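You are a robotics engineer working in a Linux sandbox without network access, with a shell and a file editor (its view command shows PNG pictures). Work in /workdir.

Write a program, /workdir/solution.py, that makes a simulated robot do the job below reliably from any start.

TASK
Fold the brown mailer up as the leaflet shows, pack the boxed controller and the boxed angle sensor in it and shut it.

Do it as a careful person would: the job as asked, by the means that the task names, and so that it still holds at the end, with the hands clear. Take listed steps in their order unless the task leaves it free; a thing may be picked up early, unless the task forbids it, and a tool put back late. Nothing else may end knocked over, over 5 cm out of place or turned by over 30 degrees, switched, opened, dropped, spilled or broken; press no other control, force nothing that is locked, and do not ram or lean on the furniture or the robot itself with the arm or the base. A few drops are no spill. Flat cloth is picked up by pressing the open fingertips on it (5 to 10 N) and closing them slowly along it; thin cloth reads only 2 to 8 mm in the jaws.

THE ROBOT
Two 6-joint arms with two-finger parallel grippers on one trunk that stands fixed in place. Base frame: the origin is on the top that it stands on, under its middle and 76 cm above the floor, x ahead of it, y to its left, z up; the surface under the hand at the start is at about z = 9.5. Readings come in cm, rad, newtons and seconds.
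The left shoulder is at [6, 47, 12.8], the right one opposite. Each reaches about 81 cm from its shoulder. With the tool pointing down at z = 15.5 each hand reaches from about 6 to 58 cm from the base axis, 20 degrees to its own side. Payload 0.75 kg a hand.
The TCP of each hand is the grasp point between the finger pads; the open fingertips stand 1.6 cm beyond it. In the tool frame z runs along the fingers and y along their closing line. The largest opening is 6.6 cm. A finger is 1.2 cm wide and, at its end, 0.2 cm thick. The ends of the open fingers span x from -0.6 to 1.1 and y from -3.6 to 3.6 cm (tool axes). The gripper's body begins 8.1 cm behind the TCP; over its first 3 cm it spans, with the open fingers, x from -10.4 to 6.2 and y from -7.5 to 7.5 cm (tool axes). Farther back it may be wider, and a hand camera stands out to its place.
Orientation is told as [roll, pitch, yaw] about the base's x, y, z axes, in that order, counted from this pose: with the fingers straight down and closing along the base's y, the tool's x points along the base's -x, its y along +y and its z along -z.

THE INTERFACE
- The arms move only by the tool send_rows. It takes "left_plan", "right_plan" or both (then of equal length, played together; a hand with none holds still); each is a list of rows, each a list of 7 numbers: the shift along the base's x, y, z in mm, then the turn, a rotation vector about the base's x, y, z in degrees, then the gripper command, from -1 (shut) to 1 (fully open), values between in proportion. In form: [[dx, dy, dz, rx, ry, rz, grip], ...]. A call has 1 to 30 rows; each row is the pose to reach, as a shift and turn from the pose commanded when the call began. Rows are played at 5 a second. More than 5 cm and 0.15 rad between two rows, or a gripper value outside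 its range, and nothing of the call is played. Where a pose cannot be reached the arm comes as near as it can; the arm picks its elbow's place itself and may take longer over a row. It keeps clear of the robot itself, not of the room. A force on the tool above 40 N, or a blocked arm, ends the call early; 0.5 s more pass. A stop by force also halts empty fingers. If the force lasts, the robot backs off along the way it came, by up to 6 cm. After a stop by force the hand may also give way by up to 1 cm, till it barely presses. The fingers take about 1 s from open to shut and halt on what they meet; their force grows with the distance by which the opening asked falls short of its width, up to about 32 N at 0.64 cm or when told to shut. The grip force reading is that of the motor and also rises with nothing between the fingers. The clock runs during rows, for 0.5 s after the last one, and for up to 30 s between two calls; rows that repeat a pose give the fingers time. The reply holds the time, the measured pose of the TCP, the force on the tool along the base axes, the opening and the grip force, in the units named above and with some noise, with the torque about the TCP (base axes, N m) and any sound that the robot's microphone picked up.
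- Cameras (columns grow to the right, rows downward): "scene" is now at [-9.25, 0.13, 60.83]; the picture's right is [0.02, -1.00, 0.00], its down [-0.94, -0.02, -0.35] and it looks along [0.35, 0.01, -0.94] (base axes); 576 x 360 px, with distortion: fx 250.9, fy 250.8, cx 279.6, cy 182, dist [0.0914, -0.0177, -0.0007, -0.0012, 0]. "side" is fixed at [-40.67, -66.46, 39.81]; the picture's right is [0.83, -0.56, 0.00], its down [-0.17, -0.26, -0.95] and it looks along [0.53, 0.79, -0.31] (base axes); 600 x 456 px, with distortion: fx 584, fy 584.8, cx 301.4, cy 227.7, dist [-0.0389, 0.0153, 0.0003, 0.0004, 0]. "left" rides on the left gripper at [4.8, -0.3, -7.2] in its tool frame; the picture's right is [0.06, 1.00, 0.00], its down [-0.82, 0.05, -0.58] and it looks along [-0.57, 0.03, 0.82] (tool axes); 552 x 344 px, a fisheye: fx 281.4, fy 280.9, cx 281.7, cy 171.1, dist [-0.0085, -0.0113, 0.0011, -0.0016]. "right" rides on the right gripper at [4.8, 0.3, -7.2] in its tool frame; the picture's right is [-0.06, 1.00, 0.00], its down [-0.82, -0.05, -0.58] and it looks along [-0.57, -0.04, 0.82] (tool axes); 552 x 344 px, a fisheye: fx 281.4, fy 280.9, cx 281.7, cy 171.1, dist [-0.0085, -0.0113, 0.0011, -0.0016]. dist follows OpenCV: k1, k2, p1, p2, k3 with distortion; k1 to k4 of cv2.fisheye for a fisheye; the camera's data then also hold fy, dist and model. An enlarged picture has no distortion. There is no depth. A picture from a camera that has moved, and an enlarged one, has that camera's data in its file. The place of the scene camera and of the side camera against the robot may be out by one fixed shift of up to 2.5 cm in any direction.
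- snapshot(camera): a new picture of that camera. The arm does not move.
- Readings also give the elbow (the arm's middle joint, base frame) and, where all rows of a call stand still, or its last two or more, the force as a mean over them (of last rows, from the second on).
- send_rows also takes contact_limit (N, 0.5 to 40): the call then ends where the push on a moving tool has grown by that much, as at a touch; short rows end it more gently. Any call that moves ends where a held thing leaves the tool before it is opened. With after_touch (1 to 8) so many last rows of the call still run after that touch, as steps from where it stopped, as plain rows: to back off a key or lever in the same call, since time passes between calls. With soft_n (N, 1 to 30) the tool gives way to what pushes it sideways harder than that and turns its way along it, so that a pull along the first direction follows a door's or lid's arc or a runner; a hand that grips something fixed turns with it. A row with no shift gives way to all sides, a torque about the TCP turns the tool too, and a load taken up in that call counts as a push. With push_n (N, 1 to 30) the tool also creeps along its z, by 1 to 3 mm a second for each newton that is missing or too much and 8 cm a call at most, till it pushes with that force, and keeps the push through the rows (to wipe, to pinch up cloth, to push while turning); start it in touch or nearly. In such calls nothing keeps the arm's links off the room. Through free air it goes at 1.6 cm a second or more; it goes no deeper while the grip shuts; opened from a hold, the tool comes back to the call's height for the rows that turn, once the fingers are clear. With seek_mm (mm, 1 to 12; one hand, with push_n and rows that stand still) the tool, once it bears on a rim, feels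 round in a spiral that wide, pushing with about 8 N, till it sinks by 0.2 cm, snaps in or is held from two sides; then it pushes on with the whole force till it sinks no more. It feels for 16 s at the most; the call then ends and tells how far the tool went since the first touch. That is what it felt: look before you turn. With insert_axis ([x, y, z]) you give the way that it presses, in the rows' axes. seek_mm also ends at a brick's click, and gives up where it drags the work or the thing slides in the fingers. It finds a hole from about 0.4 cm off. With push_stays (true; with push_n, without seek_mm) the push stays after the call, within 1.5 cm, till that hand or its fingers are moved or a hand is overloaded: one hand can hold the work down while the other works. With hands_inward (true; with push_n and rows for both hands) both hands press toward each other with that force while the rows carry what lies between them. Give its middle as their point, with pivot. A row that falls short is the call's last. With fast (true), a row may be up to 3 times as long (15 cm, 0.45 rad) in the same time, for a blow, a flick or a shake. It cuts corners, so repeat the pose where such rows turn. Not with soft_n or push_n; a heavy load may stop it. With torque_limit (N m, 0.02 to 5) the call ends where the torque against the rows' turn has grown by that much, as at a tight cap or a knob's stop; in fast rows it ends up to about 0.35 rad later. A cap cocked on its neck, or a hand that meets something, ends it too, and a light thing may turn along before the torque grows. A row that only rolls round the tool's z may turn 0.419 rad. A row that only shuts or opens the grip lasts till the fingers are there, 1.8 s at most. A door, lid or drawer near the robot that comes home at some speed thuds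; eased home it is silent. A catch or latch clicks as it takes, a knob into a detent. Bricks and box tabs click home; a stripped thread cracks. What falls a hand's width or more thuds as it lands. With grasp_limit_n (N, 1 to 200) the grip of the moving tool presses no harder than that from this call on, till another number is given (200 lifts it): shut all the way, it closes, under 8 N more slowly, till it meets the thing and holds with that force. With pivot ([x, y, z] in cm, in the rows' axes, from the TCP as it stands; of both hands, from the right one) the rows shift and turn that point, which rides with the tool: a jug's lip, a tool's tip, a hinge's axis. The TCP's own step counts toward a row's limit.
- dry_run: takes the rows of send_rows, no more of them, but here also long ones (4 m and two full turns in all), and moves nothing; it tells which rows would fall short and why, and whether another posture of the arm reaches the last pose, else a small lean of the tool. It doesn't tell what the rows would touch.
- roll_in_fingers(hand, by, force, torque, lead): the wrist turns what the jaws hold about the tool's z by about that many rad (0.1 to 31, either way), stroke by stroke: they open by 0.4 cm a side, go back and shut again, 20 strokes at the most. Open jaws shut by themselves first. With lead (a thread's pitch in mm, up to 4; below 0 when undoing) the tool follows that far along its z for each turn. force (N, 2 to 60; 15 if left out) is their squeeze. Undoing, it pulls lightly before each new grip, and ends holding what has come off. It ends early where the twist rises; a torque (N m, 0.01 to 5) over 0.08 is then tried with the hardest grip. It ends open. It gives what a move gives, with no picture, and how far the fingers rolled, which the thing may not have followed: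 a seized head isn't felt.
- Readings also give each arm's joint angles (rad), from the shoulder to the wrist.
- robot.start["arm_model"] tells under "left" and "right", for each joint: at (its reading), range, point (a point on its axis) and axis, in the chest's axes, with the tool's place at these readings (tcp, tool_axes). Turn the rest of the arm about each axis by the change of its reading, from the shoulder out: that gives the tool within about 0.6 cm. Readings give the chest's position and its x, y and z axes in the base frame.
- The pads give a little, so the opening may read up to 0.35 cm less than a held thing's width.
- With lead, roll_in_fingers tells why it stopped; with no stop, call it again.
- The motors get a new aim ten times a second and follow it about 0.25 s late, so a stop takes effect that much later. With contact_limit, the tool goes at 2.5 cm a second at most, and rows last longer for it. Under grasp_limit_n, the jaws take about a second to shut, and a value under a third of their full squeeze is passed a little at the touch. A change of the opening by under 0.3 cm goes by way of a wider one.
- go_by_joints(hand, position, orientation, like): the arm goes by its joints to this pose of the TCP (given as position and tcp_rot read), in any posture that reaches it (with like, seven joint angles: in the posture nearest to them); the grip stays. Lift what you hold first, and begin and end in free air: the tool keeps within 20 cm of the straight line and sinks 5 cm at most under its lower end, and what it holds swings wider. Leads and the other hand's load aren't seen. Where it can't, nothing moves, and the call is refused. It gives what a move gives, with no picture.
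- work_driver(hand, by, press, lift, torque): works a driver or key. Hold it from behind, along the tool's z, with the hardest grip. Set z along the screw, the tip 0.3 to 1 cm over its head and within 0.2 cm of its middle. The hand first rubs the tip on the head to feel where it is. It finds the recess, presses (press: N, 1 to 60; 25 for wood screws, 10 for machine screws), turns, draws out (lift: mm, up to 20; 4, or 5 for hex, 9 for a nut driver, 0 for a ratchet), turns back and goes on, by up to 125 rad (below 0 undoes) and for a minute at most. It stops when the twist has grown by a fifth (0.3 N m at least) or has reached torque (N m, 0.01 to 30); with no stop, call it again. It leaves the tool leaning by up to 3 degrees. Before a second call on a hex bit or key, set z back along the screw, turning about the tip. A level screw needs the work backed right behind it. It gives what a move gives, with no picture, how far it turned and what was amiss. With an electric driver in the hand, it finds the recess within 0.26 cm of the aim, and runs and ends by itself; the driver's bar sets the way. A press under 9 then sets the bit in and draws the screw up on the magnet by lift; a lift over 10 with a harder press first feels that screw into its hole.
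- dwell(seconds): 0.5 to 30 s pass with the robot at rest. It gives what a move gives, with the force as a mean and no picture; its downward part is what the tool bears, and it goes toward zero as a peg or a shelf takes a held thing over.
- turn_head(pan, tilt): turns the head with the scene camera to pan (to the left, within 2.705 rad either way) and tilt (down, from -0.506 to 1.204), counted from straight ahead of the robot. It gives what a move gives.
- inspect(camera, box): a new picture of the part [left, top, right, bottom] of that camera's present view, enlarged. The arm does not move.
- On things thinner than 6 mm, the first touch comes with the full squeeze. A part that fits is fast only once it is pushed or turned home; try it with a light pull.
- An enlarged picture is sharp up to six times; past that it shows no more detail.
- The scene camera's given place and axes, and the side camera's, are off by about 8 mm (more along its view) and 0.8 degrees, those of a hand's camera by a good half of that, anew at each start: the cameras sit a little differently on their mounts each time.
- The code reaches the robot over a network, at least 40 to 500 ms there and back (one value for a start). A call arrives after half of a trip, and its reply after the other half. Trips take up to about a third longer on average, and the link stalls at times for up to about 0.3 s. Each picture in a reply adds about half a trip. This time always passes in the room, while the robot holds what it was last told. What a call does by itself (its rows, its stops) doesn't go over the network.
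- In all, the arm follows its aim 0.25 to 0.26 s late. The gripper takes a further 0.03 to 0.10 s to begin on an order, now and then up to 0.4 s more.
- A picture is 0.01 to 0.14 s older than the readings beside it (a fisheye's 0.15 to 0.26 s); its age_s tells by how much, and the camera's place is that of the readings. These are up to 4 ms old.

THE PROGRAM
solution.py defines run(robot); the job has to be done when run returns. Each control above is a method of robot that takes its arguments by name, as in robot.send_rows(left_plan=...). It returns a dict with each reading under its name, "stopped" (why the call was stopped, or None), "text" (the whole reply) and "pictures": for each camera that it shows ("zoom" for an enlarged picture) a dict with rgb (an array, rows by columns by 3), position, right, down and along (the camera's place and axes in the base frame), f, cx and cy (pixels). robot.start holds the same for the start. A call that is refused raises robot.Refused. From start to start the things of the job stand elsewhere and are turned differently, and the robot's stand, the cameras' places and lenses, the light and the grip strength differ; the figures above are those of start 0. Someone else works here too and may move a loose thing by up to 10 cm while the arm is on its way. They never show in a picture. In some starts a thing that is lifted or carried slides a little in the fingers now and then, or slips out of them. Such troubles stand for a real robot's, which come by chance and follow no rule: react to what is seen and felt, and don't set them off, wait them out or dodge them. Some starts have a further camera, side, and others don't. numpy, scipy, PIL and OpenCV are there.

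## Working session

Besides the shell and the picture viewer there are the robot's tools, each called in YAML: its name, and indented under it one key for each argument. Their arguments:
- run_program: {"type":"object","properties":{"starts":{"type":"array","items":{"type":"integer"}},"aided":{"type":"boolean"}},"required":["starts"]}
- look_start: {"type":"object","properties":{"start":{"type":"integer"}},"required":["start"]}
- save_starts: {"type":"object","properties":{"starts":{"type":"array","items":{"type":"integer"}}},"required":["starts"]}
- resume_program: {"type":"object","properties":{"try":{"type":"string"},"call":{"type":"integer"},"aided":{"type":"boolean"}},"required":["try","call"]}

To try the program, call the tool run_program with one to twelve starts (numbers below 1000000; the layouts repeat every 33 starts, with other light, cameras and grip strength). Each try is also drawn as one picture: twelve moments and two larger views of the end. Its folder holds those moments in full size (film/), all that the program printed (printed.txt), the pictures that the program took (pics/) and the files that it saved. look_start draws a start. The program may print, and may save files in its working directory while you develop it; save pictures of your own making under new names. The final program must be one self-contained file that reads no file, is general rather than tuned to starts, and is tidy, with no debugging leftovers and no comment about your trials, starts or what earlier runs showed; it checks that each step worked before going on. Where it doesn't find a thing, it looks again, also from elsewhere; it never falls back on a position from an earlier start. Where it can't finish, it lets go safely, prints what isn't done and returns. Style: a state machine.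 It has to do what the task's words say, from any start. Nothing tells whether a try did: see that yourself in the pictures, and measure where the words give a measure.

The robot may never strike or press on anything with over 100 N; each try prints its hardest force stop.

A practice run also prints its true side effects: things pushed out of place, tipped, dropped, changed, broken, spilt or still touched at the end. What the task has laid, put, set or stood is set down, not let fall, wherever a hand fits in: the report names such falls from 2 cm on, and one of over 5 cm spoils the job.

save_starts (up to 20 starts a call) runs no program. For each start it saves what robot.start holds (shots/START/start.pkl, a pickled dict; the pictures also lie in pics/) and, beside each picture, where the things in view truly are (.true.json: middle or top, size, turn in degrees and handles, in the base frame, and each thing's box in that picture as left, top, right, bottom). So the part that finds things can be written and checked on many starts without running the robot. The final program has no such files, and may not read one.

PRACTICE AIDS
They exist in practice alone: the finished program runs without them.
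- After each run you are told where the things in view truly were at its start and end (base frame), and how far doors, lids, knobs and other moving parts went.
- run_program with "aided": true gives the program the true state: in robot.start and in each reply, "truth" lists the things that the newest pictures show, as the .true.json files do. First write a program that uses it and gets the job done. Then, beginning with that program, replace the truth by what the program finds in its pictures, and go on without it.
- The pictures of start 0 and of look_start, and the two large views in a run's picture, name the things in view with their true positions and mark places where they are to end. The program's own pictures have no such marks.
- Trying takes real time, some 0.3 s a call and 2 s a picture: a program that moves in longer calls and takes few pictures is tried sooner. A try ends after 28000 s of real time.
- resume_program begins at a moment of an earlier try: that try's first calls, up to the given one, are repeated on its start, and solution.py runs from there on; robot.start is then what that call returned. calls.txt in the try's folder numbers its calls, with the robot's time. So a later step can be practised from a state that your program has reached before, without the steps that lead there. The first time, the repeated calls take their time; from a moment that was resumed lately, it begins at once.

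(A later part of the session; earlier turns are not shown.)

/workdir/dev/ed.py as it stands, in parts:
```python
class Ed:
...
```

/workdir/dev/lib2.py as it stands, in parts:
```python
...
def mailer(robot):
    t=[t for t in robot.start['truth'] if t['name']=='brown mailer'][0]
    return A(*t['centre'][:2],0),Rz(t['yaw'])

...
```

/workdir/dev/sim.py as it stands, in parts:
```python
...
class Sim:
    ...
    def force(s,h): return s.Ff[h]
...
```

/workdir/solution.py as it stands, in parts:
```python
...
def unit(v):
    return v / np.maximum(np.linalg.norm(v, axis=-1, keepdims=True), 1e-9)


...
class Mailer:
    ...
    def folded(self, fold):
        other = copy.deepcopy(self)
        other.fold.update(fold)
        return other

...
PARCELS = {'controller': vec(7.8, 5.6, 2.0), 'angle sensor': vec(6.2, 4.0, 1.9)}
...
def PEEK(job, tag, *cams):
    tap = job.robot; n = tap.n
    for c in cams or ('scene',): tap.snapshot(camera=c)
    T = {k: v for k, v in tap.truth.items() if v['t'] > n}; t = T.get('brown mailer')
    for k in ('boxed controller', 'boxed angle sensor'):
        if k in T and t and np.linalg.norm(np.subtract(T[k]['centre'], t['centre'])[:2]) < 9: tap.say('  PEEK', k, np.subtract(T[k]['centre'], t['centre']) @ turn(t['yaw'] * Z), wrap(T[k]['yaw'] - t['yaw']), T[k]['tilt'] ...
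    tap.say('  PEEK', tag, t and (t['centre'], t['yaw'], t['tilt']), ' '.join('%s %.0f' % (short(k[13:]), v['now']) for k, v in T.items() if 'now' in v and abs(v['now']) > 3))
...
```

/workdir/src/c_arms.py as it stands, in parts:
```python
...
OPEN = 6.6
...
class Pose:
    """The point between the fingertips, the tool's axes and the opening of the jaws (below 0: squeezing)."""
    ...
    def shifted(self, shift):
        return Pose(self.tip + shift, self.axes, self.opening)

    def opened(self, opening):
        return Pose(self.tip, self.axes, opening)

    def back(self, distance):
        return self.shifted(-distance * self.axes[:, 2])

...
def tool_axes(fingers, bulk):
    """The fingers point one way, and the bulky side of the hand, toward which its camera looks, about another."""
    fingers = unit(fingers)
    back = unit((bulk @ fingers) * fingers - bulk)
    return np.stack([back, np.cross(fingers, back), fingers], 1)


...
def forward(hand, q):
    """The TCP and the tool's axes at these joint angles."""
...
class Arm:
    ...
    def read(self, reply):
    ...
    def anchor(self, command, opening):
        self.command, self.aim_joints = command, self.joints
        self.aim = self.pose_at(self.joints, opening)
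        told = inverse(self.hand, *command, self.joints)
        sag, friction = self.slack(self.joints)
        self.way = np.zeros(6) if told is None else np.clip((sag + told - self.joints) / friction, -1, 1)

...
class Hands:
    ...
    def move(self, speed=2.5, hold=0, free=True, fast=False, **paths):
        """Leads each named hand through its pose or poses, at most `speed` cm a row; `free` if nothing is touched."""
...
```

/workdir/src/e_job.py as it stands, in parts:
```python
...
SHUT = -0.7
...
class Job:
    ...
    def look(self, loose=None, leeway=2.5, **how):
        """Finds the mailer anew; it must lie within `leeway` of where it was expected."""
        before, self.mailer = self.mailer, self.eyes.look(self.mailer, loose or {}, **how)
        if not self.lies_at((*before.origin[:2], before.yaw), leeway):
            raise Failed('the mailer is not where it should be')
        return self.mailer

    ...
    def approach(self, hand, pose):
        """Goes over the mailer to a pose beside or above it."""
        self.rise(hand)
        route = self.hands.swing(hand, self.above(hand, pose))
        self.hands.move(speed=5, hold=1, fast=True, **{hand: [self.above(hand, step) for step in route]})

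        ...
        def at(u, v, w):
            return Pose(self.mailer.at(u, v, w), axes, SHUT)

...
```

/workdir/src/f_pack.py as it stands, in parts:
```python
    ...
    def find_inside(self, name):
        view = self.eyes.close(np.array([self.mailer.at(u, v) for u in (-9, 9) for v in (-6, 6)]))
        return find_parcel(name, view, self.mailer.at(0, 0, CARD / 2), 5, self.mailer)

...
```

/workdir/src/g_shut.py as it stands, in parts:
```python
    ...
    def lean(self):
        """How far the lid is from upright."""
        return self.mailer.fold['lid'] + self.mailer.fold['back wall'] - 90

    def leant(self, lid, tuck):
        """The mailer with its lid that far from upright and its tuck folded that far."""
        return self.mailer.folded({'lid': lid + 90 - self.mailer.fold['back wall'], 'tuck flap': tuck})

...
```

```bash
cd /workdir && for s in 21 25 28; do echo "== $s"; awk '/STATE take_stock/{f=1} /STATE hold_tuck/{f=0} f' runs/073_start$s/log.txt | grep -vE ' look |  dry |  room|STATE (take_stock|turn_to_pack)' | sed -E 's/rot \[[^]]*\]//; s/  +/ /g' | cut -c1-130; done
```

```text
== 21
510 #238 STATE pick
510 #239 parcel controller [ 15.85 -23.34 2.4 ] -154.0 0.57
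520 #243 parcel controller [ 15.99 -23.61 2.4 ] -154.0 0.54
524 #246 down r tip [ 14.83 -24.37 1.68] err [ 0.01 -0.19 0.23] F [0. 0.1 2.1] w 6.6
526 #247 gripped r tip [ 14.82 -24.4 1.63] err [ 0. -0.22 0.18] F [ 0.3 -0.4 7.9] w 5.46
528 #248 TEXT ['stopped in row 6 (right hand): the held thing left the tool; the commanded pose is now the measured one']
528 #248 FAILED pick the move was stopped: stopped in row 6 (right hand): the held thing left the tool; the commanded pose is now 
528 #248 STATE recover
540 #258 STATE pick
540 #259 parcel controller [ 15.24 -23.7 2.4 ] -158.0 0.57
550 #263 parcel controller [ 15.36 -24.03 2.4 ] -157.0 0.53
554 #266 down r tip [ 14.11 -24.57 1.39] err [-0.05 -0.03 -0.06] F [0.6 0.6 2.4] w 6.58
555 #267 gripped r tip [ 14.09 -24.6 1.32] err [-0.07 -0.06 -0.13] F [-0.6 -1. 7.8] w 5.43
557 #268 STATE place
566 #273 load 0.69 [-0.1 0. -0. ] [0. 0. 0.]
572 #275 set down r tip [13.96 11.36 0.94] err [-0.13 0.07 0.19] F [ 1.4 -0.4 8.1] w 5.43
579 #281 parcel controller [13.37 12.9 2.2 ] -70.0 0.84
579 #281 true controller [1.19 0.63 1.2 ] -90.0 0
579 #281 stock [True]
579 #282 parcel controller [13.37 12.9 2.2 ] -70.0 0.84
579 #282 true controller [1.19 0.63 1.2 ] -90.0 0
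579 #282 STATE make_room
596 #289 spread r tip [ 9.37 11.71 0.88] err [-0.29 -0.34 -0.22] F [-1. -3.2 -0.1] w 4.19
602 #294 parcel controller [14.73 13.46 2.2 ] -69.0 0.83
602 #294 true controller [2.7 0.76 1.2 ] -88.0 0
602 #294 stock [True]
602 #295 parcel controller [14.73 13.46 2.2 ] -69.0 0.83
602 #295 true controller [2.7 0.76 1.2 ] -88.0 0
602 #295 STATE pick
602 #296 parcel angle sensor [ 12.18 -15.6 2.3 ] -154.0 0.66
614 #300 parcel angle sensor [ 12.11 -15.8 2.3 ] -154.0 0.56
618 #303 down r tip [ 11.6 -16. 1.44] err [-0.07 0.02 0.09] F [0.1 0.5 1.3] w 6.61
620 #304 gripped r tip [ 11.59 -16.03 1.32] err [-0.08 -0.01 -0.03] F [ 0.1 -0.1 6.3] w 3.88
622 #305 STATE place
631 #310 load 0.91 [-0.1 -0. 0. ] [0. 0. 0.]
636 #312 set down r tip [ 9.6 10.65 1.26] err [-0.25 0.11 0.51] F [ 0.9 -1.1 9.1] w 3.88
643 #318 parcel controller [14.95 13.4 2.2 ] -69.0 0.83
643 #318 true controller [3.11 0.73 1.2 ] -88.0 0
643 #319 parcel angle sensor [ 9.24 11.38 2.1 ] -71.0 0.91
643 #319 true angle sensor [-3.06 0.63 1.1 ] -90.0 0
643 #319 stock [True, True]
== 25
497 #237 STATE pick
497 #238 parcel controller [ 13.82 -15.17 2.4 ] -93.0 0.59
505 #242 parcel controller [ 13.87 -15.62 2.4 ] -94.0 0.79
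509 #245 down r tip [ 13.99 -16.63 2.37] err [0.21 0.29 0.92] F [-0.1 -6.2 26.4] w 6.57
509 #245 FAILED pick the fingers came down on the boxed controller
509 #245 STATE recover
519 #255 STATE pick
519 #256 parcel controller [ 12.5 -12.01 2.4 ] -93.0 0.61
525 #260 parcel controller [ 12.47 -12.31 2.4 ] -94.0 0.81
529 #263 down r tip [ 12.54 -10.98 1.41] err [-0.01 0.03 -0.04] F [0. 0.9 1.5] w 6.57
531 #264 gripped r tip [ 12.51 -10.99 1.29] err [-0.05 0.02 -0.16] F [-0.4 -0.1 5.6] w 5.45
532 #265 STATE place
539 #270 load 0.68 [-0.4 -0.1 0. ] [-0. -6. -0.]
544 #272 set down r tip [14.51 11.89 1.18] err [-0.01 0.17 0.43] F [0. 1.7 8.7] w 5.41
551 #278 parcel controller [14.14 13.06 2.2 ] 111.0 0.74
551 #278 true controller [1.25 0.5 1.2 ] 90.0 0
551 #278 stock [True]
551 #279 parcel controller [14.14 13.06 2.2 ] 111.0 0.74
551 #279 true controller [1.25 0.5 1.2 ] 90.0 0
551 #279 STATE make_room
569 #286 spread r tip [ 9.86 11.67 0.75] err [-0.42 -0.19 -0.35] F [ 0.3 -4. 0.2] w 4.24
574 #291 parcel controller [15.54 13.6 2.2 ] 112.0 0.73
574 #291 true controller [2.88 0.7 1.2 ] 93.0 0
574 #291 stock [True]
574 #292 parcel controller [15.54 13.6 2.2 ] 112.0 0.73
574 #292 true controller [2.88 0.7 1.2 ] 93.0 0
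574 #292 STATE pick
574 #293 parcel angle sensor [ 5.26 -14.41 2.3 ] -94.0 0.69
585 #297 parcel angle sensor [ 5.09 -14.64 2.3 ] -94.0 0.91
588 #300 down r tip [ 5.13 -14.05 1.4 ] err [0.01 0.1 0.05] F [0.2 1. 2.2] w 6.6
590 #301 gripped r tip [ 5.14 -14.1 1.21] err [ 0.02 0.05 -0.14] F [ 0.7 -0.5 4.8] w 3.88
592 #302 STATE place
599 #307 load 0.89 [-0.2 -0. 0. ] [ 0. -6. 0.]
604 #309 set down r tip [10.14 10.85 1.35] err [-0.19 0.26 0.6 ] F [ 0.2 -0.6 9.4] w 3.88
611 #315 parcel controller [15.44 13.36 2.2 ] 111.0 0.74
611 #315 true controller [2.83 0.7 1.2 ] 94.0 0
611 #316 parcel angle sensor [ 9.91 11.25 2.1 ] 107.0 0.88
611 #316 true angle sensor [-3.02 0.4 1.1 ] 90.0 0
611 #316 stock [True, True]
== 28
475 #221 STATE pick
475 #222 parcel controller [ 14.69 -24.71 2.4 ] -134.0 0.59
486 #226 parcel controller [ 14.9 -24.93 2.4 ] -134.0 0.75
490 #229 down r tip [ 14.09 -26.24 1.57] err [ 0.09 -0.37 0.12] F [-0.6 -0.3 2.3] w 6.55
491 #230 gripped r tip [ 14.11 -26.22 1.52] err [ 0.12 -0.36 0.07] F [-0.7 -1. 7.6] w 5.41
493 #231 STATE place
494 #232 TEXT ['stopped in row 1 (right hand): the held thing left the tool; the commanded pose is now the measured one']
494 #232 FAILED place the move was stopped: stopped in row 1 (right hand): the held thing left the tool; the commanded pose is now
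494 #232 STATE recover
507 #242 STATE pick
507 #243 parcel controller [ 12.47 -26.95 2.4 ] -130.0 0.63
517 #247 parcel controller [ 12.8 -27.02 2.4 ] -128.0 0.8
521 #250 down r tip [ 12.08 -28.01 1.59] err [0.08 0.04 0.14] F [0.2 0.4 2.7] w 6.58
523 #251 gripped r tip [ 12.08 -28.04 1.52] err [0.08 0. 0.07] F [-0.7 -1.2 8.8] w 5.4
525 #252 STATE place
535 #257 load 0.73 [ 0.2 -0.1 -0. ] [-0. 6. 0.]
541 #259 set down r tip [13.67 11.5 1.34] err [-0.01 0.12 0.59] F [-0.8 -2.2 7.8] w 5.4
548 #265 parcel controller [13.19 12.47 2.2 ] -69.0 0.8
548 #265 true controller [1.18 0.32 1.2 ] -89.0 0
548 #265 stock [True]
548 #266 parcel controller [13.19 12.47 2.2 ] -69.0 0.8
548 #266 true controller [1.18 0.32 1.2 ] -89.0 0
548 #266 STATE make_room
565 #273 spread r tip [ 9.11 11.66 0.93] err [-0.31 -0.14 -0.17] F [0.6 1.1 0.5] w 4.19
571 #278 parcel controller [14.65 13.13 2.2 ] -68.0 0.81
571 #278 true controller [2.76 0.64 1.2 ] -87.0 0
571 #278 stock [True]
571 #279 parcel controller [14.65 13.13 2.2 ] -68.0 0.81
571 #279 true controller [2.76 0.64 1.2 ] -87.0 0
571 #279 STATE pick
571 #280 parcel angle sensor [ 8.5 -18.66 2.3 ] -135.0 0.72
584 #284 parcel angle sensor [ 8.53 -18.84 2.3 ] -135.0 0.83
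588 #287 down r tip [ 8.2 -19.17 1.49] err [0.02 0.02 0.14] F [0.4 0.1 1.8] w 6.6
590 #288 gripped r tip [ 8.22 -19.29 1.34] err [ 0.04 -0.09 -0.01] F [-0.7 -1.3 1.1] w 2.99
590 #288 FAILED pick the right hand has not got the boxed angle sensor
590 #288 STATE recover
607 #302 parcel controller [14.65 13.12 2.2 ] -68.0 0.81
607 #302 true controller [2.76 0.64 1.2 ] -87.0 0
607 #302 stock [True]
607 #303 parcel controller [14.65 13.12 2.2 ] -68.0 0.8
607 #303 true controller [2.76 0.64 1.2 ] -87.0 0
607 #303 STATE pick
607 #304 parcel angle sensor [ 14.64 -23.81 2.3 ] -145.0 0.68
620 #308 parcel angle sensor [ 14.82 -24.05 2.3 ] -145.0 0.82
624 #311 down r tip [ 14.42 -24.3 1.42] err [0.01 0.04 0.07] F [0. 0.4 2.5] w 6.63
626 #312 gripped r tip [ 14.42 -24.29 1.38] err [0.02 0.05 0.03] F [0.1 0.3 7.6] w 3.89
628 #313 STATE place
638 #318 load 0.9 [ 0.1 -0.1 0. ] [-0. 6. 0.]
643 #320 set down r tip [ 9.35 10.73 1.37] err [-0.22 0.09 0.62] F [-0.9 -1.1 9.5] w 3.89
650 #326 parcel controller [14.47 12.97 2.2 ] -69.0 0.82
650 #326 true controller [2.84 0.65 1.2 ] -86.0 0
650 #327 parcel angle sensor [ 9.08 10.96 2.1 ] -71.0 0.92
650 #327 true angle sensor [-3.01 0.45 1.1 ] -89.0 0
650 #327 stock [True, True]
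```

```bash
cd /workdir && python3 - <<'EOF'
import sys; sys.path.insert(0,'dev')
from ed import Ed
e=Ed('src/g_shut.py')
e("""            if arm.pose.tip[2] < flat.tip[2] + 0.05:
                break""","""            if arm.force[2] > 11:
                break""")
e("""        self.mailer = self.leant(90, 90)
        self.look({'lid': 10, 'tuck flap': 10, 'back wall': 3}, hands=['right'])""","""        self.mailer = self.mailer.folded({'back wall': 91, 'lid': 91, 'tuck flap': 88})
        self.look({'lid': 10, 'tuck flap': 10}, hands=['right'])""")
e("if self.lean() < 85:","if self.lean() < 86.5:")
e("        SAY(PEEK(self, 'entered', 'scene', 'left'))\n","")
e=Ed('src/e_job.py')
e("""                if 0.07 < arm.width < 1.2 or (arm.width > arm.aim.opening + 0.3 and not (hand == 'right' and self.load)):
                    pose = pose.opened(min(OPEN, arm.width + 1.5))
                clear = pose.shifted(6 * Z) if hand == 'right' and pose.tip[2] < 2.5 else pose.back(5)
""","""                packing = hand == 'right' and self.checkpoint == 'turn_to_pack'
                if arm.width > 0.07 and not packing:
                    pose = pose.opened(OPEN)
                elif arm.width > arm.aim.opening + 0.3 and not self.load:
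                    pose = pose.opened(min(OPEN, arm.width + 1))
                clear = pose.shifted(6 * Z) if packing else pose.back(5)
""")
e("""        end = self.hands['left'].aim.shifted(way + 0.5 * unit(way))
        self.hands.move(speed=1.2, free=False, hold=1, left=end)
""","""        start, end = arm.aim.shifted(max(0, arm.force[2] - 17) / 90 * Z), arm.aim.shifted(way + 0.5 * unit(way))
        self.hands.move(speed=1.2, free=False, hold=1, left=[start, end])
""")
e("""        axes = tool_axes(-Z, -Y)
        self.approach('left', Pose(self.mailer.at(0, 3.5, 0.1), axes, SHUT))""","""        arm, axes = self.hands['left'], tool_axes(-Z, -Y)
        self.approach('left', Pose(self.mailer.at(0, 3.5, 0.1), axes, SHUT))""")
e=Ed('src/c_arms.py')
e("before = {hand: self.arms[hand].joints for hand in rows}","before = {hand: arm.joints for hand, arm in self.arms.items()}")
e("arm.anchor(forward(hand, arm.joints), arm.aim.opening)\n        slipped","arm.anchor(forward(hand, arm.joints if hand in rows else before[hand]), arm.aim.opening)\n        slipped")
e=Ed('src/f_pack.py')
e("        SAY('  stock', [self.find_inside(name) is not None for name in PARCELS if name not in self.unpacked])\n","")
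EOF
python3 dev/build.py && python3 -c "import ast;ast.parse(open('/workdir/solution.py').read())"
```

```text
(no output)
```

run_program:
  starts: [34,35,36,37,38,39,41,44,62,63,64,65]
  aided: true

```text
start 34: the program ran to its end; ended at 851 s after 378 calls; force stops 0; side effects: none; picture: runs/079_start34/film.png
truly, at the start (base frame, cm): brown mailer middle [8.9, 17.0, 0.1], turned -50.0 degrees; boxed controller middle [19.4, -23.3, 1.4], turned -79.0 degrees; brown mailer inside top [9.2, 17.2, 0.3], turned -50.0 degrees; boxed angle sensor middle [10.9, -24.9, 1.4], turned -79.0 degrees; red crocodile clip middle [40.9, -7.8, 20.3], turned -85.0 degrees; red battery lead middle [34.3, -5.0, 12.0]; lead battery middle [44.3, -8.1, 14.9], turned -85.0 degrees; red motor switch middle [28.8, -21.0, 11.8], turned to 12.0 degrees (shut -12.0, open 12.0); black battery lead middle [40.1, -22.7, 13.5]; black switch box middle [28.8, -21.0, 10.5], turned -90.0 degrees; mailer leaflet middle [48.9, 32.1, 13.3], turned -93.0 degrees; grey usb plug middle [47.6, -19.5, 11.7], turned 75.0 degrees; loose-ended white wire middle [40.4, -27.4, 12.0]; blue controller board middle [46.9, -24.5, 14.4], turned 57.0 degrees; thin red wire middle [42.2, -27.9, 11.8]; brown mailer right lid wing middle [27.2, 19.7, 0.1], turned to 0.0 degrees (shut 90.0, open 0.0)
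truly, at the end (base frame, cm): brown mailer middle [14.0, 14.8, 0.1], turned 166.0 degrees; boxed controller middle [10.5, 15.2, 1.3], turned -98.0 degrees; brown mailer inside top [13.9, 14.4, 0.3], turned 166.0 degrees; boxed angle sensor middle [16.8, 13.7, 1.2], turned -102.0 degrees; red motor switch middle [28.8, -21.0, 11.8], turned to 12.0 degrees (shut -12.0, open 12.0); black switch box middle [28.8, -21.0, 10.5], turned -90.0 degrees; grey spares tray middle [15.3, -24.1, 0.5], turned -79.0 degrees; brown mailer front wall middle [15.3, 19.9, 3.2], turned to 83.4 degrees (shut 90.0, open 0.0); brown mailer tuck flap middle [15.1, 19.3, 3.1], turned to 88.0 degrees (shut 90.0, open 0.0); brown mailer lid middle [14.0, 14.8, 6.2], turned to 91.4 degrees (shut 90.0, open 0.0); brown mailer left wall top middle [21.7, 12.8, 6.4], turned to 91.0 degrees (shut 90.0, open 0.0); red battery lead middle [34.3, -5.0, 12.0]; brown mailer left front ear middle [22.4, 15.9, 3.3], turned to 89.4 degrees (shut 90.0, open 0.0); brown mailer right wall top middle [6.3, 16.7, 6.4], turned to 89.9 degrees (shut 90.0, open 0.0); red supply lead middle [30.0, -35.0, 10.1]; brown mailer right front ear middle [7.0, 19.7, 3.3], turned to 89.4 degrees (shut 90.0, open 0.0)
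truly, parts that move: red motor switch turns from -12 (shut) to 12 (open) degrees: 12 at the start, 12 to 12 on the way, 12 at the end; brown mailer right lid wing turns from 90 (shut) to 0 (open) degrees: 0 at the start, 0 to 172 on the way, 94.2 at the end; brown mailer right back ear turns from 90 (shut) to 0 (open) degrees: 0 at the start, -58.5 to 163.6 on the way, 89.4 at the end; brown mailer lid turns from 90 (shut) to 0 (open) degrees: -0 at the start, -3 to 91.4 on the way, 91.4 at the end; brown mailer tuck flap turns from 90 (shut) to 0 (open) degrees: -0 at the start, -1.5 to 121.9 on the way, 88 at the end; brown mailer left lid wing turns from 90 (shut) to 0 (open) degrees: 0 at the start, 0 to 172 on the way, 92.4 at the end; brown mailer back wall turns from 90 (shut) to 0 (open) degrees: -0 at the start, -0.1 to 159.6 on the way, 91.2 at the end; brown mailer left back ear turns from 90 (shut) to 0 (open) degrees: 0 at the start, -58.5 to 159.5 on the way, 89.4 at the end
pick: the right hand has not got the boxed angle sensor

start 35: the program ran to its end; ended at 782 s after 373 calls; force stops 0; side effects: none; picture: runs/079_start35/film.png
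truly, at the start (base frame, cm): brown mailer middle [6.2, 17.6, 0.1], turned -96.0 degrees; boxed controller middle [10.2, -19.0, 1.4], turned -100.0 degrees; brown mailer inside top [6.6, 17.6, 0.3], turned -96.0 degrees; boxed angle sensor middle [1.6, -17.6, 1.4], turned -100.0 degrees; red battery lead middle [34.3, -5.0, 12.0]; red crocodile clip middle [40.9, -7.8, 20.3], turned -85.0 degrees; lead battery middle [44.3, -8.1, 14.9], turned -85.0 degrees; brown mailer right lid wing middle [21.0, 6.4, 0.1], turned to 0.0 degrees (shut 90.0, open 0.0); red motor switch middle [28.8, -21.0, 11.8], turned to 12.0 degrees (shut -12.0, open 12.0); black switch box middle [28.8, -21.0, 10.5], turned -90.0 degrees; brown mailer tuck flap middle [29.5, 15.1, 0.1], turned to -0.0 degrees (shut 90.0, open 0.0); grey usb cable middle [49.0, -1.1, 4.1]; black battery lead middle [40.1, -22.7, 13.5]; brown mailer lid middle [22.0, 15.9, 0.1], turned to -0.0 degrees (shut 90.0, open 0.0); brown mailer right back ear middle [13.0, 6.8, 0.1], turned to 0.0 degrees (shut 90.0, open 0.0); grey usb plug middle [47.6, -19.5, 11.7], turned 75.0 degrees
truly, at the end (base frame, cm): brown mailer middle [13.0, 15.3, 0.1], turned 167.0 degrees; boxed controller middle [9.7, 15.4, 1.3], turned -100.0 degrees; brown mailer inside top [12.9, 14.9, 0.3], turned 167.0 degrees; boxed angle sensor middle [15.9, 14.2, 1.2], turned 77.0 degrees; red motor switch middle [28.8, -21.0, 11.8], turned to 12.0 degrees (shut -12.0, open 12.0); black switch box middle [28.8, -21.0, 10.5], turned -90.0 degrees; grey spares tray middle [6.1, -18.3, 0.5], turned -100.0 degrees; brown mailer tuck flap middle [14.1, 19.8, 3.5], turned to 90.0 degrees (shut 90.0, open 0.0); brown mailer front wall middle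 [14.2, 20.2, 3.2], turned to 86.0 degrees (shut 90.0, open 0.0); brown mailer lid middle [13.0, 15.3, 6.3], turned to 89.4 degrees (shut 90.0, open 0.0); red battery lead middle [34.3, -5.0, 12.0]; brown mailer left wall top middle [20.8, 13.4, 6.4], turned to 85.2 degrees (shut 90.0, open 0.0); brown mailer left front ear middle [21.4, 16.3, 3.2], turned to 89.4 degrees (shut 90.0, open 0.0); brown mailer right wall top middle [5.3, 17.1, 6.4], turned to 91.5 degrees (shut 90.0, open 0.0); red supply lead middle [30.0, -35.0, 10.1]; brown mailer left lid wing middle [19.9, 13.6, 4.0], turned to 93.5 degrees (shut 90.0, open 0.0)
truly, parts that move: brown mailer right lid wing turns from 90 (shut) to 0 (open) degrees: 0 at the start, -1.1 to 172 on the way, 93 at the end; red motor switch turns from -12 (shut) to 12 (open) degrees: 12 at the start, 12 to 12 on the way, 12 at the end; brown mailer tuck flap turns from 90 (shut) to 0 (open) degrees: -0 at the start, -1.7 to 129.2 on the way, 90 at the end; brown mailer lid turns from 90 (shut) to 0 (open) degrees: -0 at the start, -1.6 to 91.4 on the way, 89.4 at the end; brown mailer right back ear turns from 90 (shut) to 0 (open) degrees: 0 at the start, -49.2 to 163.8 on the way, 89.4 at the end; brown mailer right wall top turns from 90 (shut) to 0 (open) degrees: -0 at the start, -1.3 to 98.3 on the way, 91.5 at the end; brown mailer right inner wall turns from 90 (shut) to 0 (open) degrees: -0 at the start, -0.8 to 108.9 on the way, 87.9 at the end; brown mailer right outer wall turns from 90 (shut) to 0 (open) degrees: -0 at the start, -4.7 to 90.4 on the way, 89.6 at the end
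pick: the fingers came down on the boxed controller

start 36: the program ran to its end; ended at 718 s after 349 calls; force stops 0; side effects: none; picture: runs/079_start36/film.png
truly, at the start (base frame, cm): brown mailer middle [2.7, 16.3, 0.1], turned -68.0 degrees; boxed controller middle [8.9, -21.3, 1.4], turned 60.0 degrees; brown mailer inside top [3.1, 16.5, 0.3], turned -68.0 degrees; boxed angle sensor middle [16.4, -25.6, 1.4], turned 60.0 degrees; red motor switch middle [28.8, -21.0, 11.8], turned to 12.0 degrees (shut -12.0, open 12.0); red battery lead middle [34.3, -5.0, 12.0]; black switch box middle [28.8, -21.0, 10.5], turned -90.0 degrees; red crocodile clip middle [40.9, -7.8, 20.3], turned -85.0 degrees; black battery lead middle [40.1, -22.7, 13.5]; lead battery middle [44.3, -8.1, 14.9], turned -85.0 degrees; mailer leaflet middle [48.2, 32.0, 13.3], turned -84.0 degrees; loose-ended white wire middle [40.4, -27.4, 12.0]; grey usb plug middle [47.6, -19.5, 11.7], turned 75.0 degrees; thin red wire middle [42.2, -27.9, 11.8]; brown mailer tuck flap middle [24.4, 25.0, 0.1], turned to -0.0 degrees (shut 90.0, open 0.0); blue controller board middle [46.9, -24.5, 14.4], turned 57.0 degrees
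truly, at the end (base frame, cm): brown mailer middle [13.0, 15.7, 0.1], turned 168.0 degrees; boxed controller middle [9.9, 15.7, 1.3], turned -100.0 degrees; brown mailer inside top [13.0, 15.3, 0.3], turned 168.0 degrees; boxed angle sensor middle [16.0, 14.5, 1.2], turned 77.0 degrees; red motor switch middle [28.8, -21.0, 11.8], turned to 12.0 degrees (shut -12.0, open 12.0); black switch box middle [28.8, -21.0, 10.5], turned -90.0 degrees; brown mailer front wall middle [14.2, 20.8, 3.2], turned to 83.5 degrees (shut 90.0, open 0.0); brown mailer lid middle [13.0, 15.7, 6.2], turned to 91.5 degrees (shut 90.0, open 0.0); brown mailer tuck flap middle [14.0, 20.3, 3.1], turned to 88.0 degrees (shut 90.0, open 0.0); grey spares tray middle [12.5, -23.4, 0.5], turned 60.0 degrees; brown mailer left wall top middle [20.8, 14.0, 6.4], turned to 91.5 degrees (shut 90.0, open 0.0); brown mailer left front ear middle [21.5, 17.0, 3.3], turned to 89.4 degrees (shut 90.0, open 0.0); red battery lead middle [34.3, -5.0, 12.0]; brown mailer right wall top middle [5.3, 17.4, 6.4], turned to 91.3 degrees (shut 90.0, open 0.0); brown mailer left lid wing middle [19.9, 14.0, 3.9], turned to 93.3 degrees (shut 90.0, open 0.0); brown mailer right front ear middle [6.0, 20.4, 3.3], turned to 89.4 degrees (shut 90.0, open 0.0)
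truly, parts that move: red motor switch turns from -12 (shut) to 12 (open) degrees: 12 at the start, 12 to 12 on the way, 12 at the end; brown mailer tuck flap turns from 90 (shut) to 0 (open) degrees: -0 at the start, -3.5 to 107.9 on the way, 88 at the end; brown mailer right lid wing turns from 90 (shut) to 0 (open) degrees: 0 at the start, 0 to 172 on the way, 91.8 at the end; brown mailer lid turns from 90 (shut) to 0 (open) degrees: -0 at the start, -1.8 to 91.5 on the way, 91.5 at the end; brown mailer right inner wall turns from 90 (shut) to 0 (open) degrees: -0 at the start, -0 to 110.1 on the way, 88 at the end; brown mailer left lid wing turns from 90 (shut) to 0 (open) degrees: 0 at the start, 0 to 172 on the way, 93.3 at the end; brown mailer left back ear turns from 90 (shut) to 0 (open) degrees: 0 at the start, -49.1 to 155 on the way, 89.4 at the end; brown mailer back wall turns from 90 (shut) to 0 (open) degrees: -0 at the start, -0 to 157.3 on the way, 91.2 at the end

start 37: the program ran to its end; ended at 870 s after 417 calls; force stops 0; side effects: none; picture: runs/079_start37/film.png
truly, at the start (base frame, cm): brown mailer middle [11.7, 15.1, 0.1], turned -122.0 degrees; boxed controller middle [11.9, -23.2, 1.4], turned -137.0 degrees; brown mailer inside top [12.1, 14.9, 0.3], turned -122.0 degrees; boxed angle sensor middle [5.9, -16.8, 1.4], turned -137.0 degrees; red crocodile clip middle [40.9, -7.8, 20.3], turned -85.0 degrees; red battery lead middle [34.3, -5.0, 12.0]; lead battery middle [44.3, -8.1, 14.9], turned -85.0 degrees; red motor switch middle [28.8, -21.0, 11.8], turned to 12.0 degrees (shut -12.0, open 12.0); black battery lead middle [40.1, -22.7, 13.5]; black switch box middle [28.8, -21.0, 10.5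], turned -90.0 degrees; mailer leaflet middle [49.2, 30.5, 13.3], turned -91.0 degrees; grey usb plug middle [47.6, -19.5, 11.7], turned 75.0 degrees; loose-ended white wire middle [40.4, -27.4, 12.0]; yellow lamp wire middle [49.4, -21.8, 13.5]; brown mailer left lid wing middle [30.2, 14.8, 0.1], turned to 0.0 degrees (shut 90.0, open 0.0); thin red wire middle [42.2, -27.9, 11.8]
truly, at the end (base frame, cm): brown mailer middle [14.5, 17.5, 0.1], turned 167.0 degrees; boxed controller middle [11.4, 17.7, 1.3], turned 82.0 degrees; brown mailer inside top [14.4, 17.2, 0.3], turned 167.0 degrees; boxed angle sensor middle [17.6, 16.5, 1.2], turned 76.0 degrees; red motor switch middle [28.8, -21.0, 11.8], turned to 12.0 degrees (shut -12.0, open 12.0); black switch box middle [28.8, -21.0, 10.5], turned -90.0 degrees; brown mailer lid middle [14.4, 17.4, 6.4], turned to 89.1 degrees (shut 90.0, open 0.0); brown mailer tuck flap middle [15.5, 22.1, 3.7], turned to 89.9 degrees (shut 90.0, open 0.0); brown mailer front wall middle [15.6, 22.6, 3.2], turned to 84.4 degrees (shut 90.0, open 0.0); grey spares tray middle [9.0, -20.1, 0.5], turned -137.0 degrees; brown mailer left wall top middle [22.2, 15.7, 6.4], turned to 89.9 degrees (shut 90.0, open 0.0); brown mailer right wall top middle [6.7, 19.3, 6.4], turned to 89.4 degrees (shut 90.0, open 0.0); brown mailer left front ear middle [22.9, 18.7, 3.3], turned to 89.4 degrees (shut 90.0, open 0.0); red battery lead middle [34.3, -5.0, 12.0]; brown mailer left lid wing middle [21.3, 15.9, 4.1], turned to 93.8 degrees (shut 90.0, open 0.0); brown mailer right front ear middle [7.4, 22.3, 3.3], turned to 89.4 degrees (shut 90.0, open 0.0)
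truly, parts that move: red motor switch turns from -12 (shut) to 12 (open) degrees: 12 at the start, 12 to 12 on the way, 12 at the end; brown mailer left lid wing turns from 90 (shut) to 0 (open) degrees: 0 at the start, 0 to 172 on the way, 93.8 at the end; brown mailer left back ear turns from 90 (shut) to 0 (open) degrees: 0 at the start, -53.7 to 161.8 on the way, 89.4 at the end; brown mailer lid turns from 90 (shut) to 0 (open) degrees: -0 at the start, -2.1 to 92.8 on the way, 89.1 at the end; brown mailer back wall turns from 90 (shut) to 0 (open) degrees: -0 at the start, -0.1 to 158.6 on the way, 90.3 at the end; brown mailer left inner wall turns from 90 (shut) to 0 (open) degrees: -0 at the start, -0 to 110.4 on the way, 89.4 at the end; brown mailer left wall top turns from 90 (shut) to 0 (open) degrees: -0 at the start, -0.5 to 100.6 on the way, 89.9 at the end; brown mailer left outer wall turns from 90 (shut) to 0 (open) degrees: -0 at the start, -0.3 to 91.9 on the way, 89.6 at the end
press_lid: the lid does not stay shut
press_lid: the lid does not stay shut

start 38: the program ran to its end; ended at 818 s after 358 calls; force stops 0; side effects: none; picture: runs/079_start38/film.png
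truly, at the start (base frame, cm): brown mailer middle [2.4, 15.6, 0.1], turned -102.0 degrees; boxed controller middle [8.8, -22.1, 1.4], turned 173.0 degrees; brown mailer inside top [2.8, 15.6, 0.3], turned -102.0 degrees; boxed angle sensor middle [9.8, -13.5, 1.4], turned 173.0 degrees; red battery lead middle [29.3, -5.0, 12.0]; red crocodile clip middle [35.9, -7.8, 20.3], turned -85.0 degrees; lead battery middle [39.3, -8.1, 14.9], turned -85.0 degrees; grey usb cable middle [44.0, -1.1, 4.1]; brown mailer tuck flap middle [25.3, 10.9, 0.1], turned to -0.0 degrees (shut 90.0, open 0.0); red motor switch middle [23.8, -21.0, 11.8], turned to 12.0 degrees (shut -12.0, open 12.0); mailer leaflet middle [43.8, 31.6, 13.3], turned -84.0 degrees; brown mailer right lid wing middle [16.1, 3.1, 0.1], turned to 0.0 degrees (shut 90.0, open 0.0); black switch box middle [23.8, -21.0, 10.5], turned -90.0 degrees; black battery lead middle [35.1, -22.7, 13.5]; grey usb plug middle [42.6, -19.5, 11.7], turned 75.0 degrees; brown mailer lid middle [18.0, 12.5, 0.1], turned to -0.0 degrees (shut 90.0, open 0.0)
truly, at the end (base frame, cm): brown mailer middle [13.6, 16.3, 0.1], turned 167.0 degrees; boxed controller middle [10.6, 16.3, 1.3], turned 79.0 degrees; brown mailer inside top [13.5, 15.9, 0.3], turned 167.0 degrees; boxed angle sensor middle [16.4, 14.9, 1.2], turned 76.0 degrees; red motor switch middle [23.8, -21.0, 11.8], turned to 12.0 degrees (shut -12.0, open 12.0); black switch box middle [23.8, -21.0, 10.5], turned -90.0 degrees; red battery lead middle [29.3, -5.0, 12.0]; red crocodile clip middle [35.9, -7.8, 20.3], turned -85.0 degrees; black battery lead middle [35.1, -22.7, 13.5]; grey spares tray middle [9.3, -18.0, 0.5], turned 173.0 degrees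; brown mailer front wall middle [14.8, 21.4, 3.2], turned to 84.3 degrees (shut 90.0, open 0.0); brown mailer lid middle [13.6, 16.3, 6.2], turned to 91.5 degrees (shut 90.0, open 0.0); brown mailer tuck flap middle [14.6, 20.9, 3.1], turned to 88.0 degrees (shut 90.0, open 0.0); red supply lead middle [25.0, -35.0, 10.1]; brown mailer left wall top middle [21.3, 14.5, 6.4], turned to 84.4 degrees (shut 90.0, open 0.0); loose-ended white wire middle [35.4, -27.4, 12.0]
truly, parts that move: brown mailer tuck flap turns from 90 (shut) to 0 (open) degrees: -0 at the start, -2.7 to 117.6 on the way, 88 at the end; red motor switch turns from -12 (shut) to 12 (open) degrees: 12 at the start, 12 to 12 on the way, 12 at the end; brown mailer right lid wing turns from 90 (shut) to 0 (open) degrees: 0 at the start, 0 to 172 on the way, 93.7 at the end; brown mailer lid turns from 90 (shut) to 0 (open) degrees: -0 at the start, -1.5 to 91.5 on the way, 91.5 at the end; brown mailer right back ear turns from 90 (shut) to 0 (open) degrees: 0 at the start, -55.3 to 168.1 on the way, 89.4 at the end; brown mailer back wall turns from 90 (shut) to 0 (open) degrees: -0 at the start, -0 to 158.9 on the way, 91.2 at the end; brown mailer left lid wing turns from 90 (shut) to 0 (open) degrees: 0 at the start, 0 to 172 on the way, 92.5 at the end; brown mailer left back ear turns from 90 (shut) to 0 (open) degrees: 0 at the start, -55.3 to 156.7 on the way, 89.4 at the end

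start 39: the program ran to its end; ended at 749 s after 353 calls; force stops 0; side effects: none; picture: runs/079_start39/film.png
truly, at the start (base frame, cm): brown mailer middle [10.2, 20.3, 0.1], turned -81.0 degrees; boxed controller middle [19.2, -19.4, 1.4], turned -35.0 degrees; brown mailer inside top [10.6, 20.3, 0.3], turned -81.0 degrees; boxed angle sensor middle [14.2, -26.6, 1.4], turned -35.0 degrees; red battery lead middle [34.3, -5.0, 12.0]; red crocodile clip middle [40.9, -7.8, 20.3], turned -85.0 degrees; mailer leaflet middle [48.7, 32.6, 13.3], turned -86.0 degrees; lead battery middle [44.3, -8.1, 14.9], turned -85.0 degrees; red motor switch middle [28.8, -21.0, 11.8], turned to 12.0 degrees (shut -12.0, open 12.0); black switch box middle [28.8, -21.0, 10.5], turned -90.0 degrees; black battery lead middle [40.1, -22.7, 13.5]; brown mailer tuck flap middle [33.3, 23.8, 0.1], turned to -0.0 degrees (shut 90.0, open 0.0); grey usb plug middle [47.6, -19.5, 11.7], turned 75.0 degrees; grey usb cable middle [49.0, -1.1, 4.1]; brown mailer right inner wall middle [13.0, 2.4, 0.1], turned to -0.0 degrees (shut 90.0, open 0.0); brown mailer right lid wing middle [27.4, 13.3, 0.1], turned to 0.0 degrees (shut 90.0, open 0.0)
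truly, at the end (base frame, cm): brown mailer middle [13.7, 15.7, 0.1], turned 169.0 degrees; boxed controller middle [10.4, 15.6, 1.3], turned -100.0 degrees; brown mailer inside top [13.7, 15.3, 0.3], turned 169.0 degrees; boxed angle sensor middle [16.6, 14.4, 1.2], turned -101.0 degrees; red motor switch middle [28.8, -21.0, 11.8], turned to 12.0 degrees (shut -12.0, open 12.0); black switch box middle [28.8, -21.0, 10.5], turned -90.0 degrees; brown mailer front wall middle [14.8, 20.8, 3.2], turned to 84.3 degrees (shut 90.0, open 0.0); brown mailer lid middle [13.7, 15.7, 6.2], turned to 91.4 degrees (shut 90.0, open 0.0); grey spares tray middle [16.8, -22.9, 0.5], turned -35.0 degrees; brown mailer tuck flap middle [14.7, 20.3, 3.1], turned to 88.0 degrees (shut 90.0, open 0.0); brown mailer left wall top middle [21.5, 14.1, 6.4], turned to 87.9 degrees (shut 90.0, open 0.0); brown mailer left front ear middle [22.1, 17.1, 3.3], turned to 89.4 degrees (shut 90.0, open 0.0); red battery lead middle [34.3, -5.0, 12.0]; brown mailer right wall top middle [6.0, 17.3, 6.4], turned to 93.9 degrees (shut 90.0, open 0.0); brown mailer left lid wing middle [20.7, 14.2, 3.9], turned to 92.9 degrees (shut 90.0, open 0.0); brown mailer right front ear middle [6.6, 20.2, 3.3], turned to 89.4 degrees (shut 90.0, open 0.0)
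truly, parts that move: red motor switch turns from -12 (shut) to 12 (open) degrees: 12 at the start, 12 to 12 on the way, 12 at the end; brown mailer tuck flap turns from 90 (shut) to 0 (open) degrees: -0 at the start, -3.3 to 116.9 on the way, 88 at the end; brown mailer right inner wall turns from 90 (shut) to 0 (open) degrees: -0 at the start, -1.4 to 110.4 on the way, 85.4 at the end; brown mailer right lid wing turns from 90 (shut) to 0 (open) degrees: 0 at the start, 0 to 172 on the way, 93.5 at the end; brown mailer left lid wing turns from 90 (shut) to 0 (open) degrees: 0 at the start, 0 to 172 on the way, 92.9 at the end; brown mailer right wall top turns from 90 (shut) to 0 (open) degrees: -0 at the start, -1.7 to 97.9 on the way, 93.9 at the end; brown mailer right back ear turns from 90 (shut) to 0 (open) degrees: 0 at the start, -52.3 to 161.2 on the way, 89.4 at the end; brown mailer lid turns from 90 (shut) to 0 (open) degrees: -0 at the start, -1.7 to 91.5 on the way, 91.4 at the end

start 41: the program ran to its end; ended at 880 s after 375 calls; force stops 0; side effects: none; picture: runs/079_start41/film.png
truly, at the start (base frame, cm): brown mailer middle [6.8, 16.0, 0.1], turned -124.0 degrees; boxed controller middle [11.3, -20.4, 1.4], turned 13.0 degrees; brown mailer inside top [7.1, 15.7, 0.3], turned -124.0 degrees; boxed angle sensor middle [13.2, -28.9, 1.4], turned 13.0 degrees; black battery lead middle [40.1, -22.7, 13.5]; red crocodile clip middle [40.9, -7.8, 20.3], turned -85.0 degrees; loose-ended white wire middle [40.4, -27.4, 12.0]; red motor switch middle [28.8, -21.0, 11.8], turned to 12.0 degrees (shut -12.0, open 12.0); thin red wire middle [42.2, -27.9, 11.8]; black switch box middle [28.8, -21.0, 10.5], turned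 -90.0 degrees; grey usb plug middle [47.6, -19.5, 11.7], turned 75.0 degrees; blue controller board middle [46.9, -24.5, 14.4], turned 57.0 degrees; yellow lamp wire middle [49.4, -21.8, 13.5]; lead battery middle [44.3, -8.1, 14.9], turned -85.0 degrees; long blue wire middle [43.6, -30.7, 12.2]; yellow pointer middle [38.7, -34.0, 14.1], turned to 97.0 degrees (shut 0.0, open 140.0)
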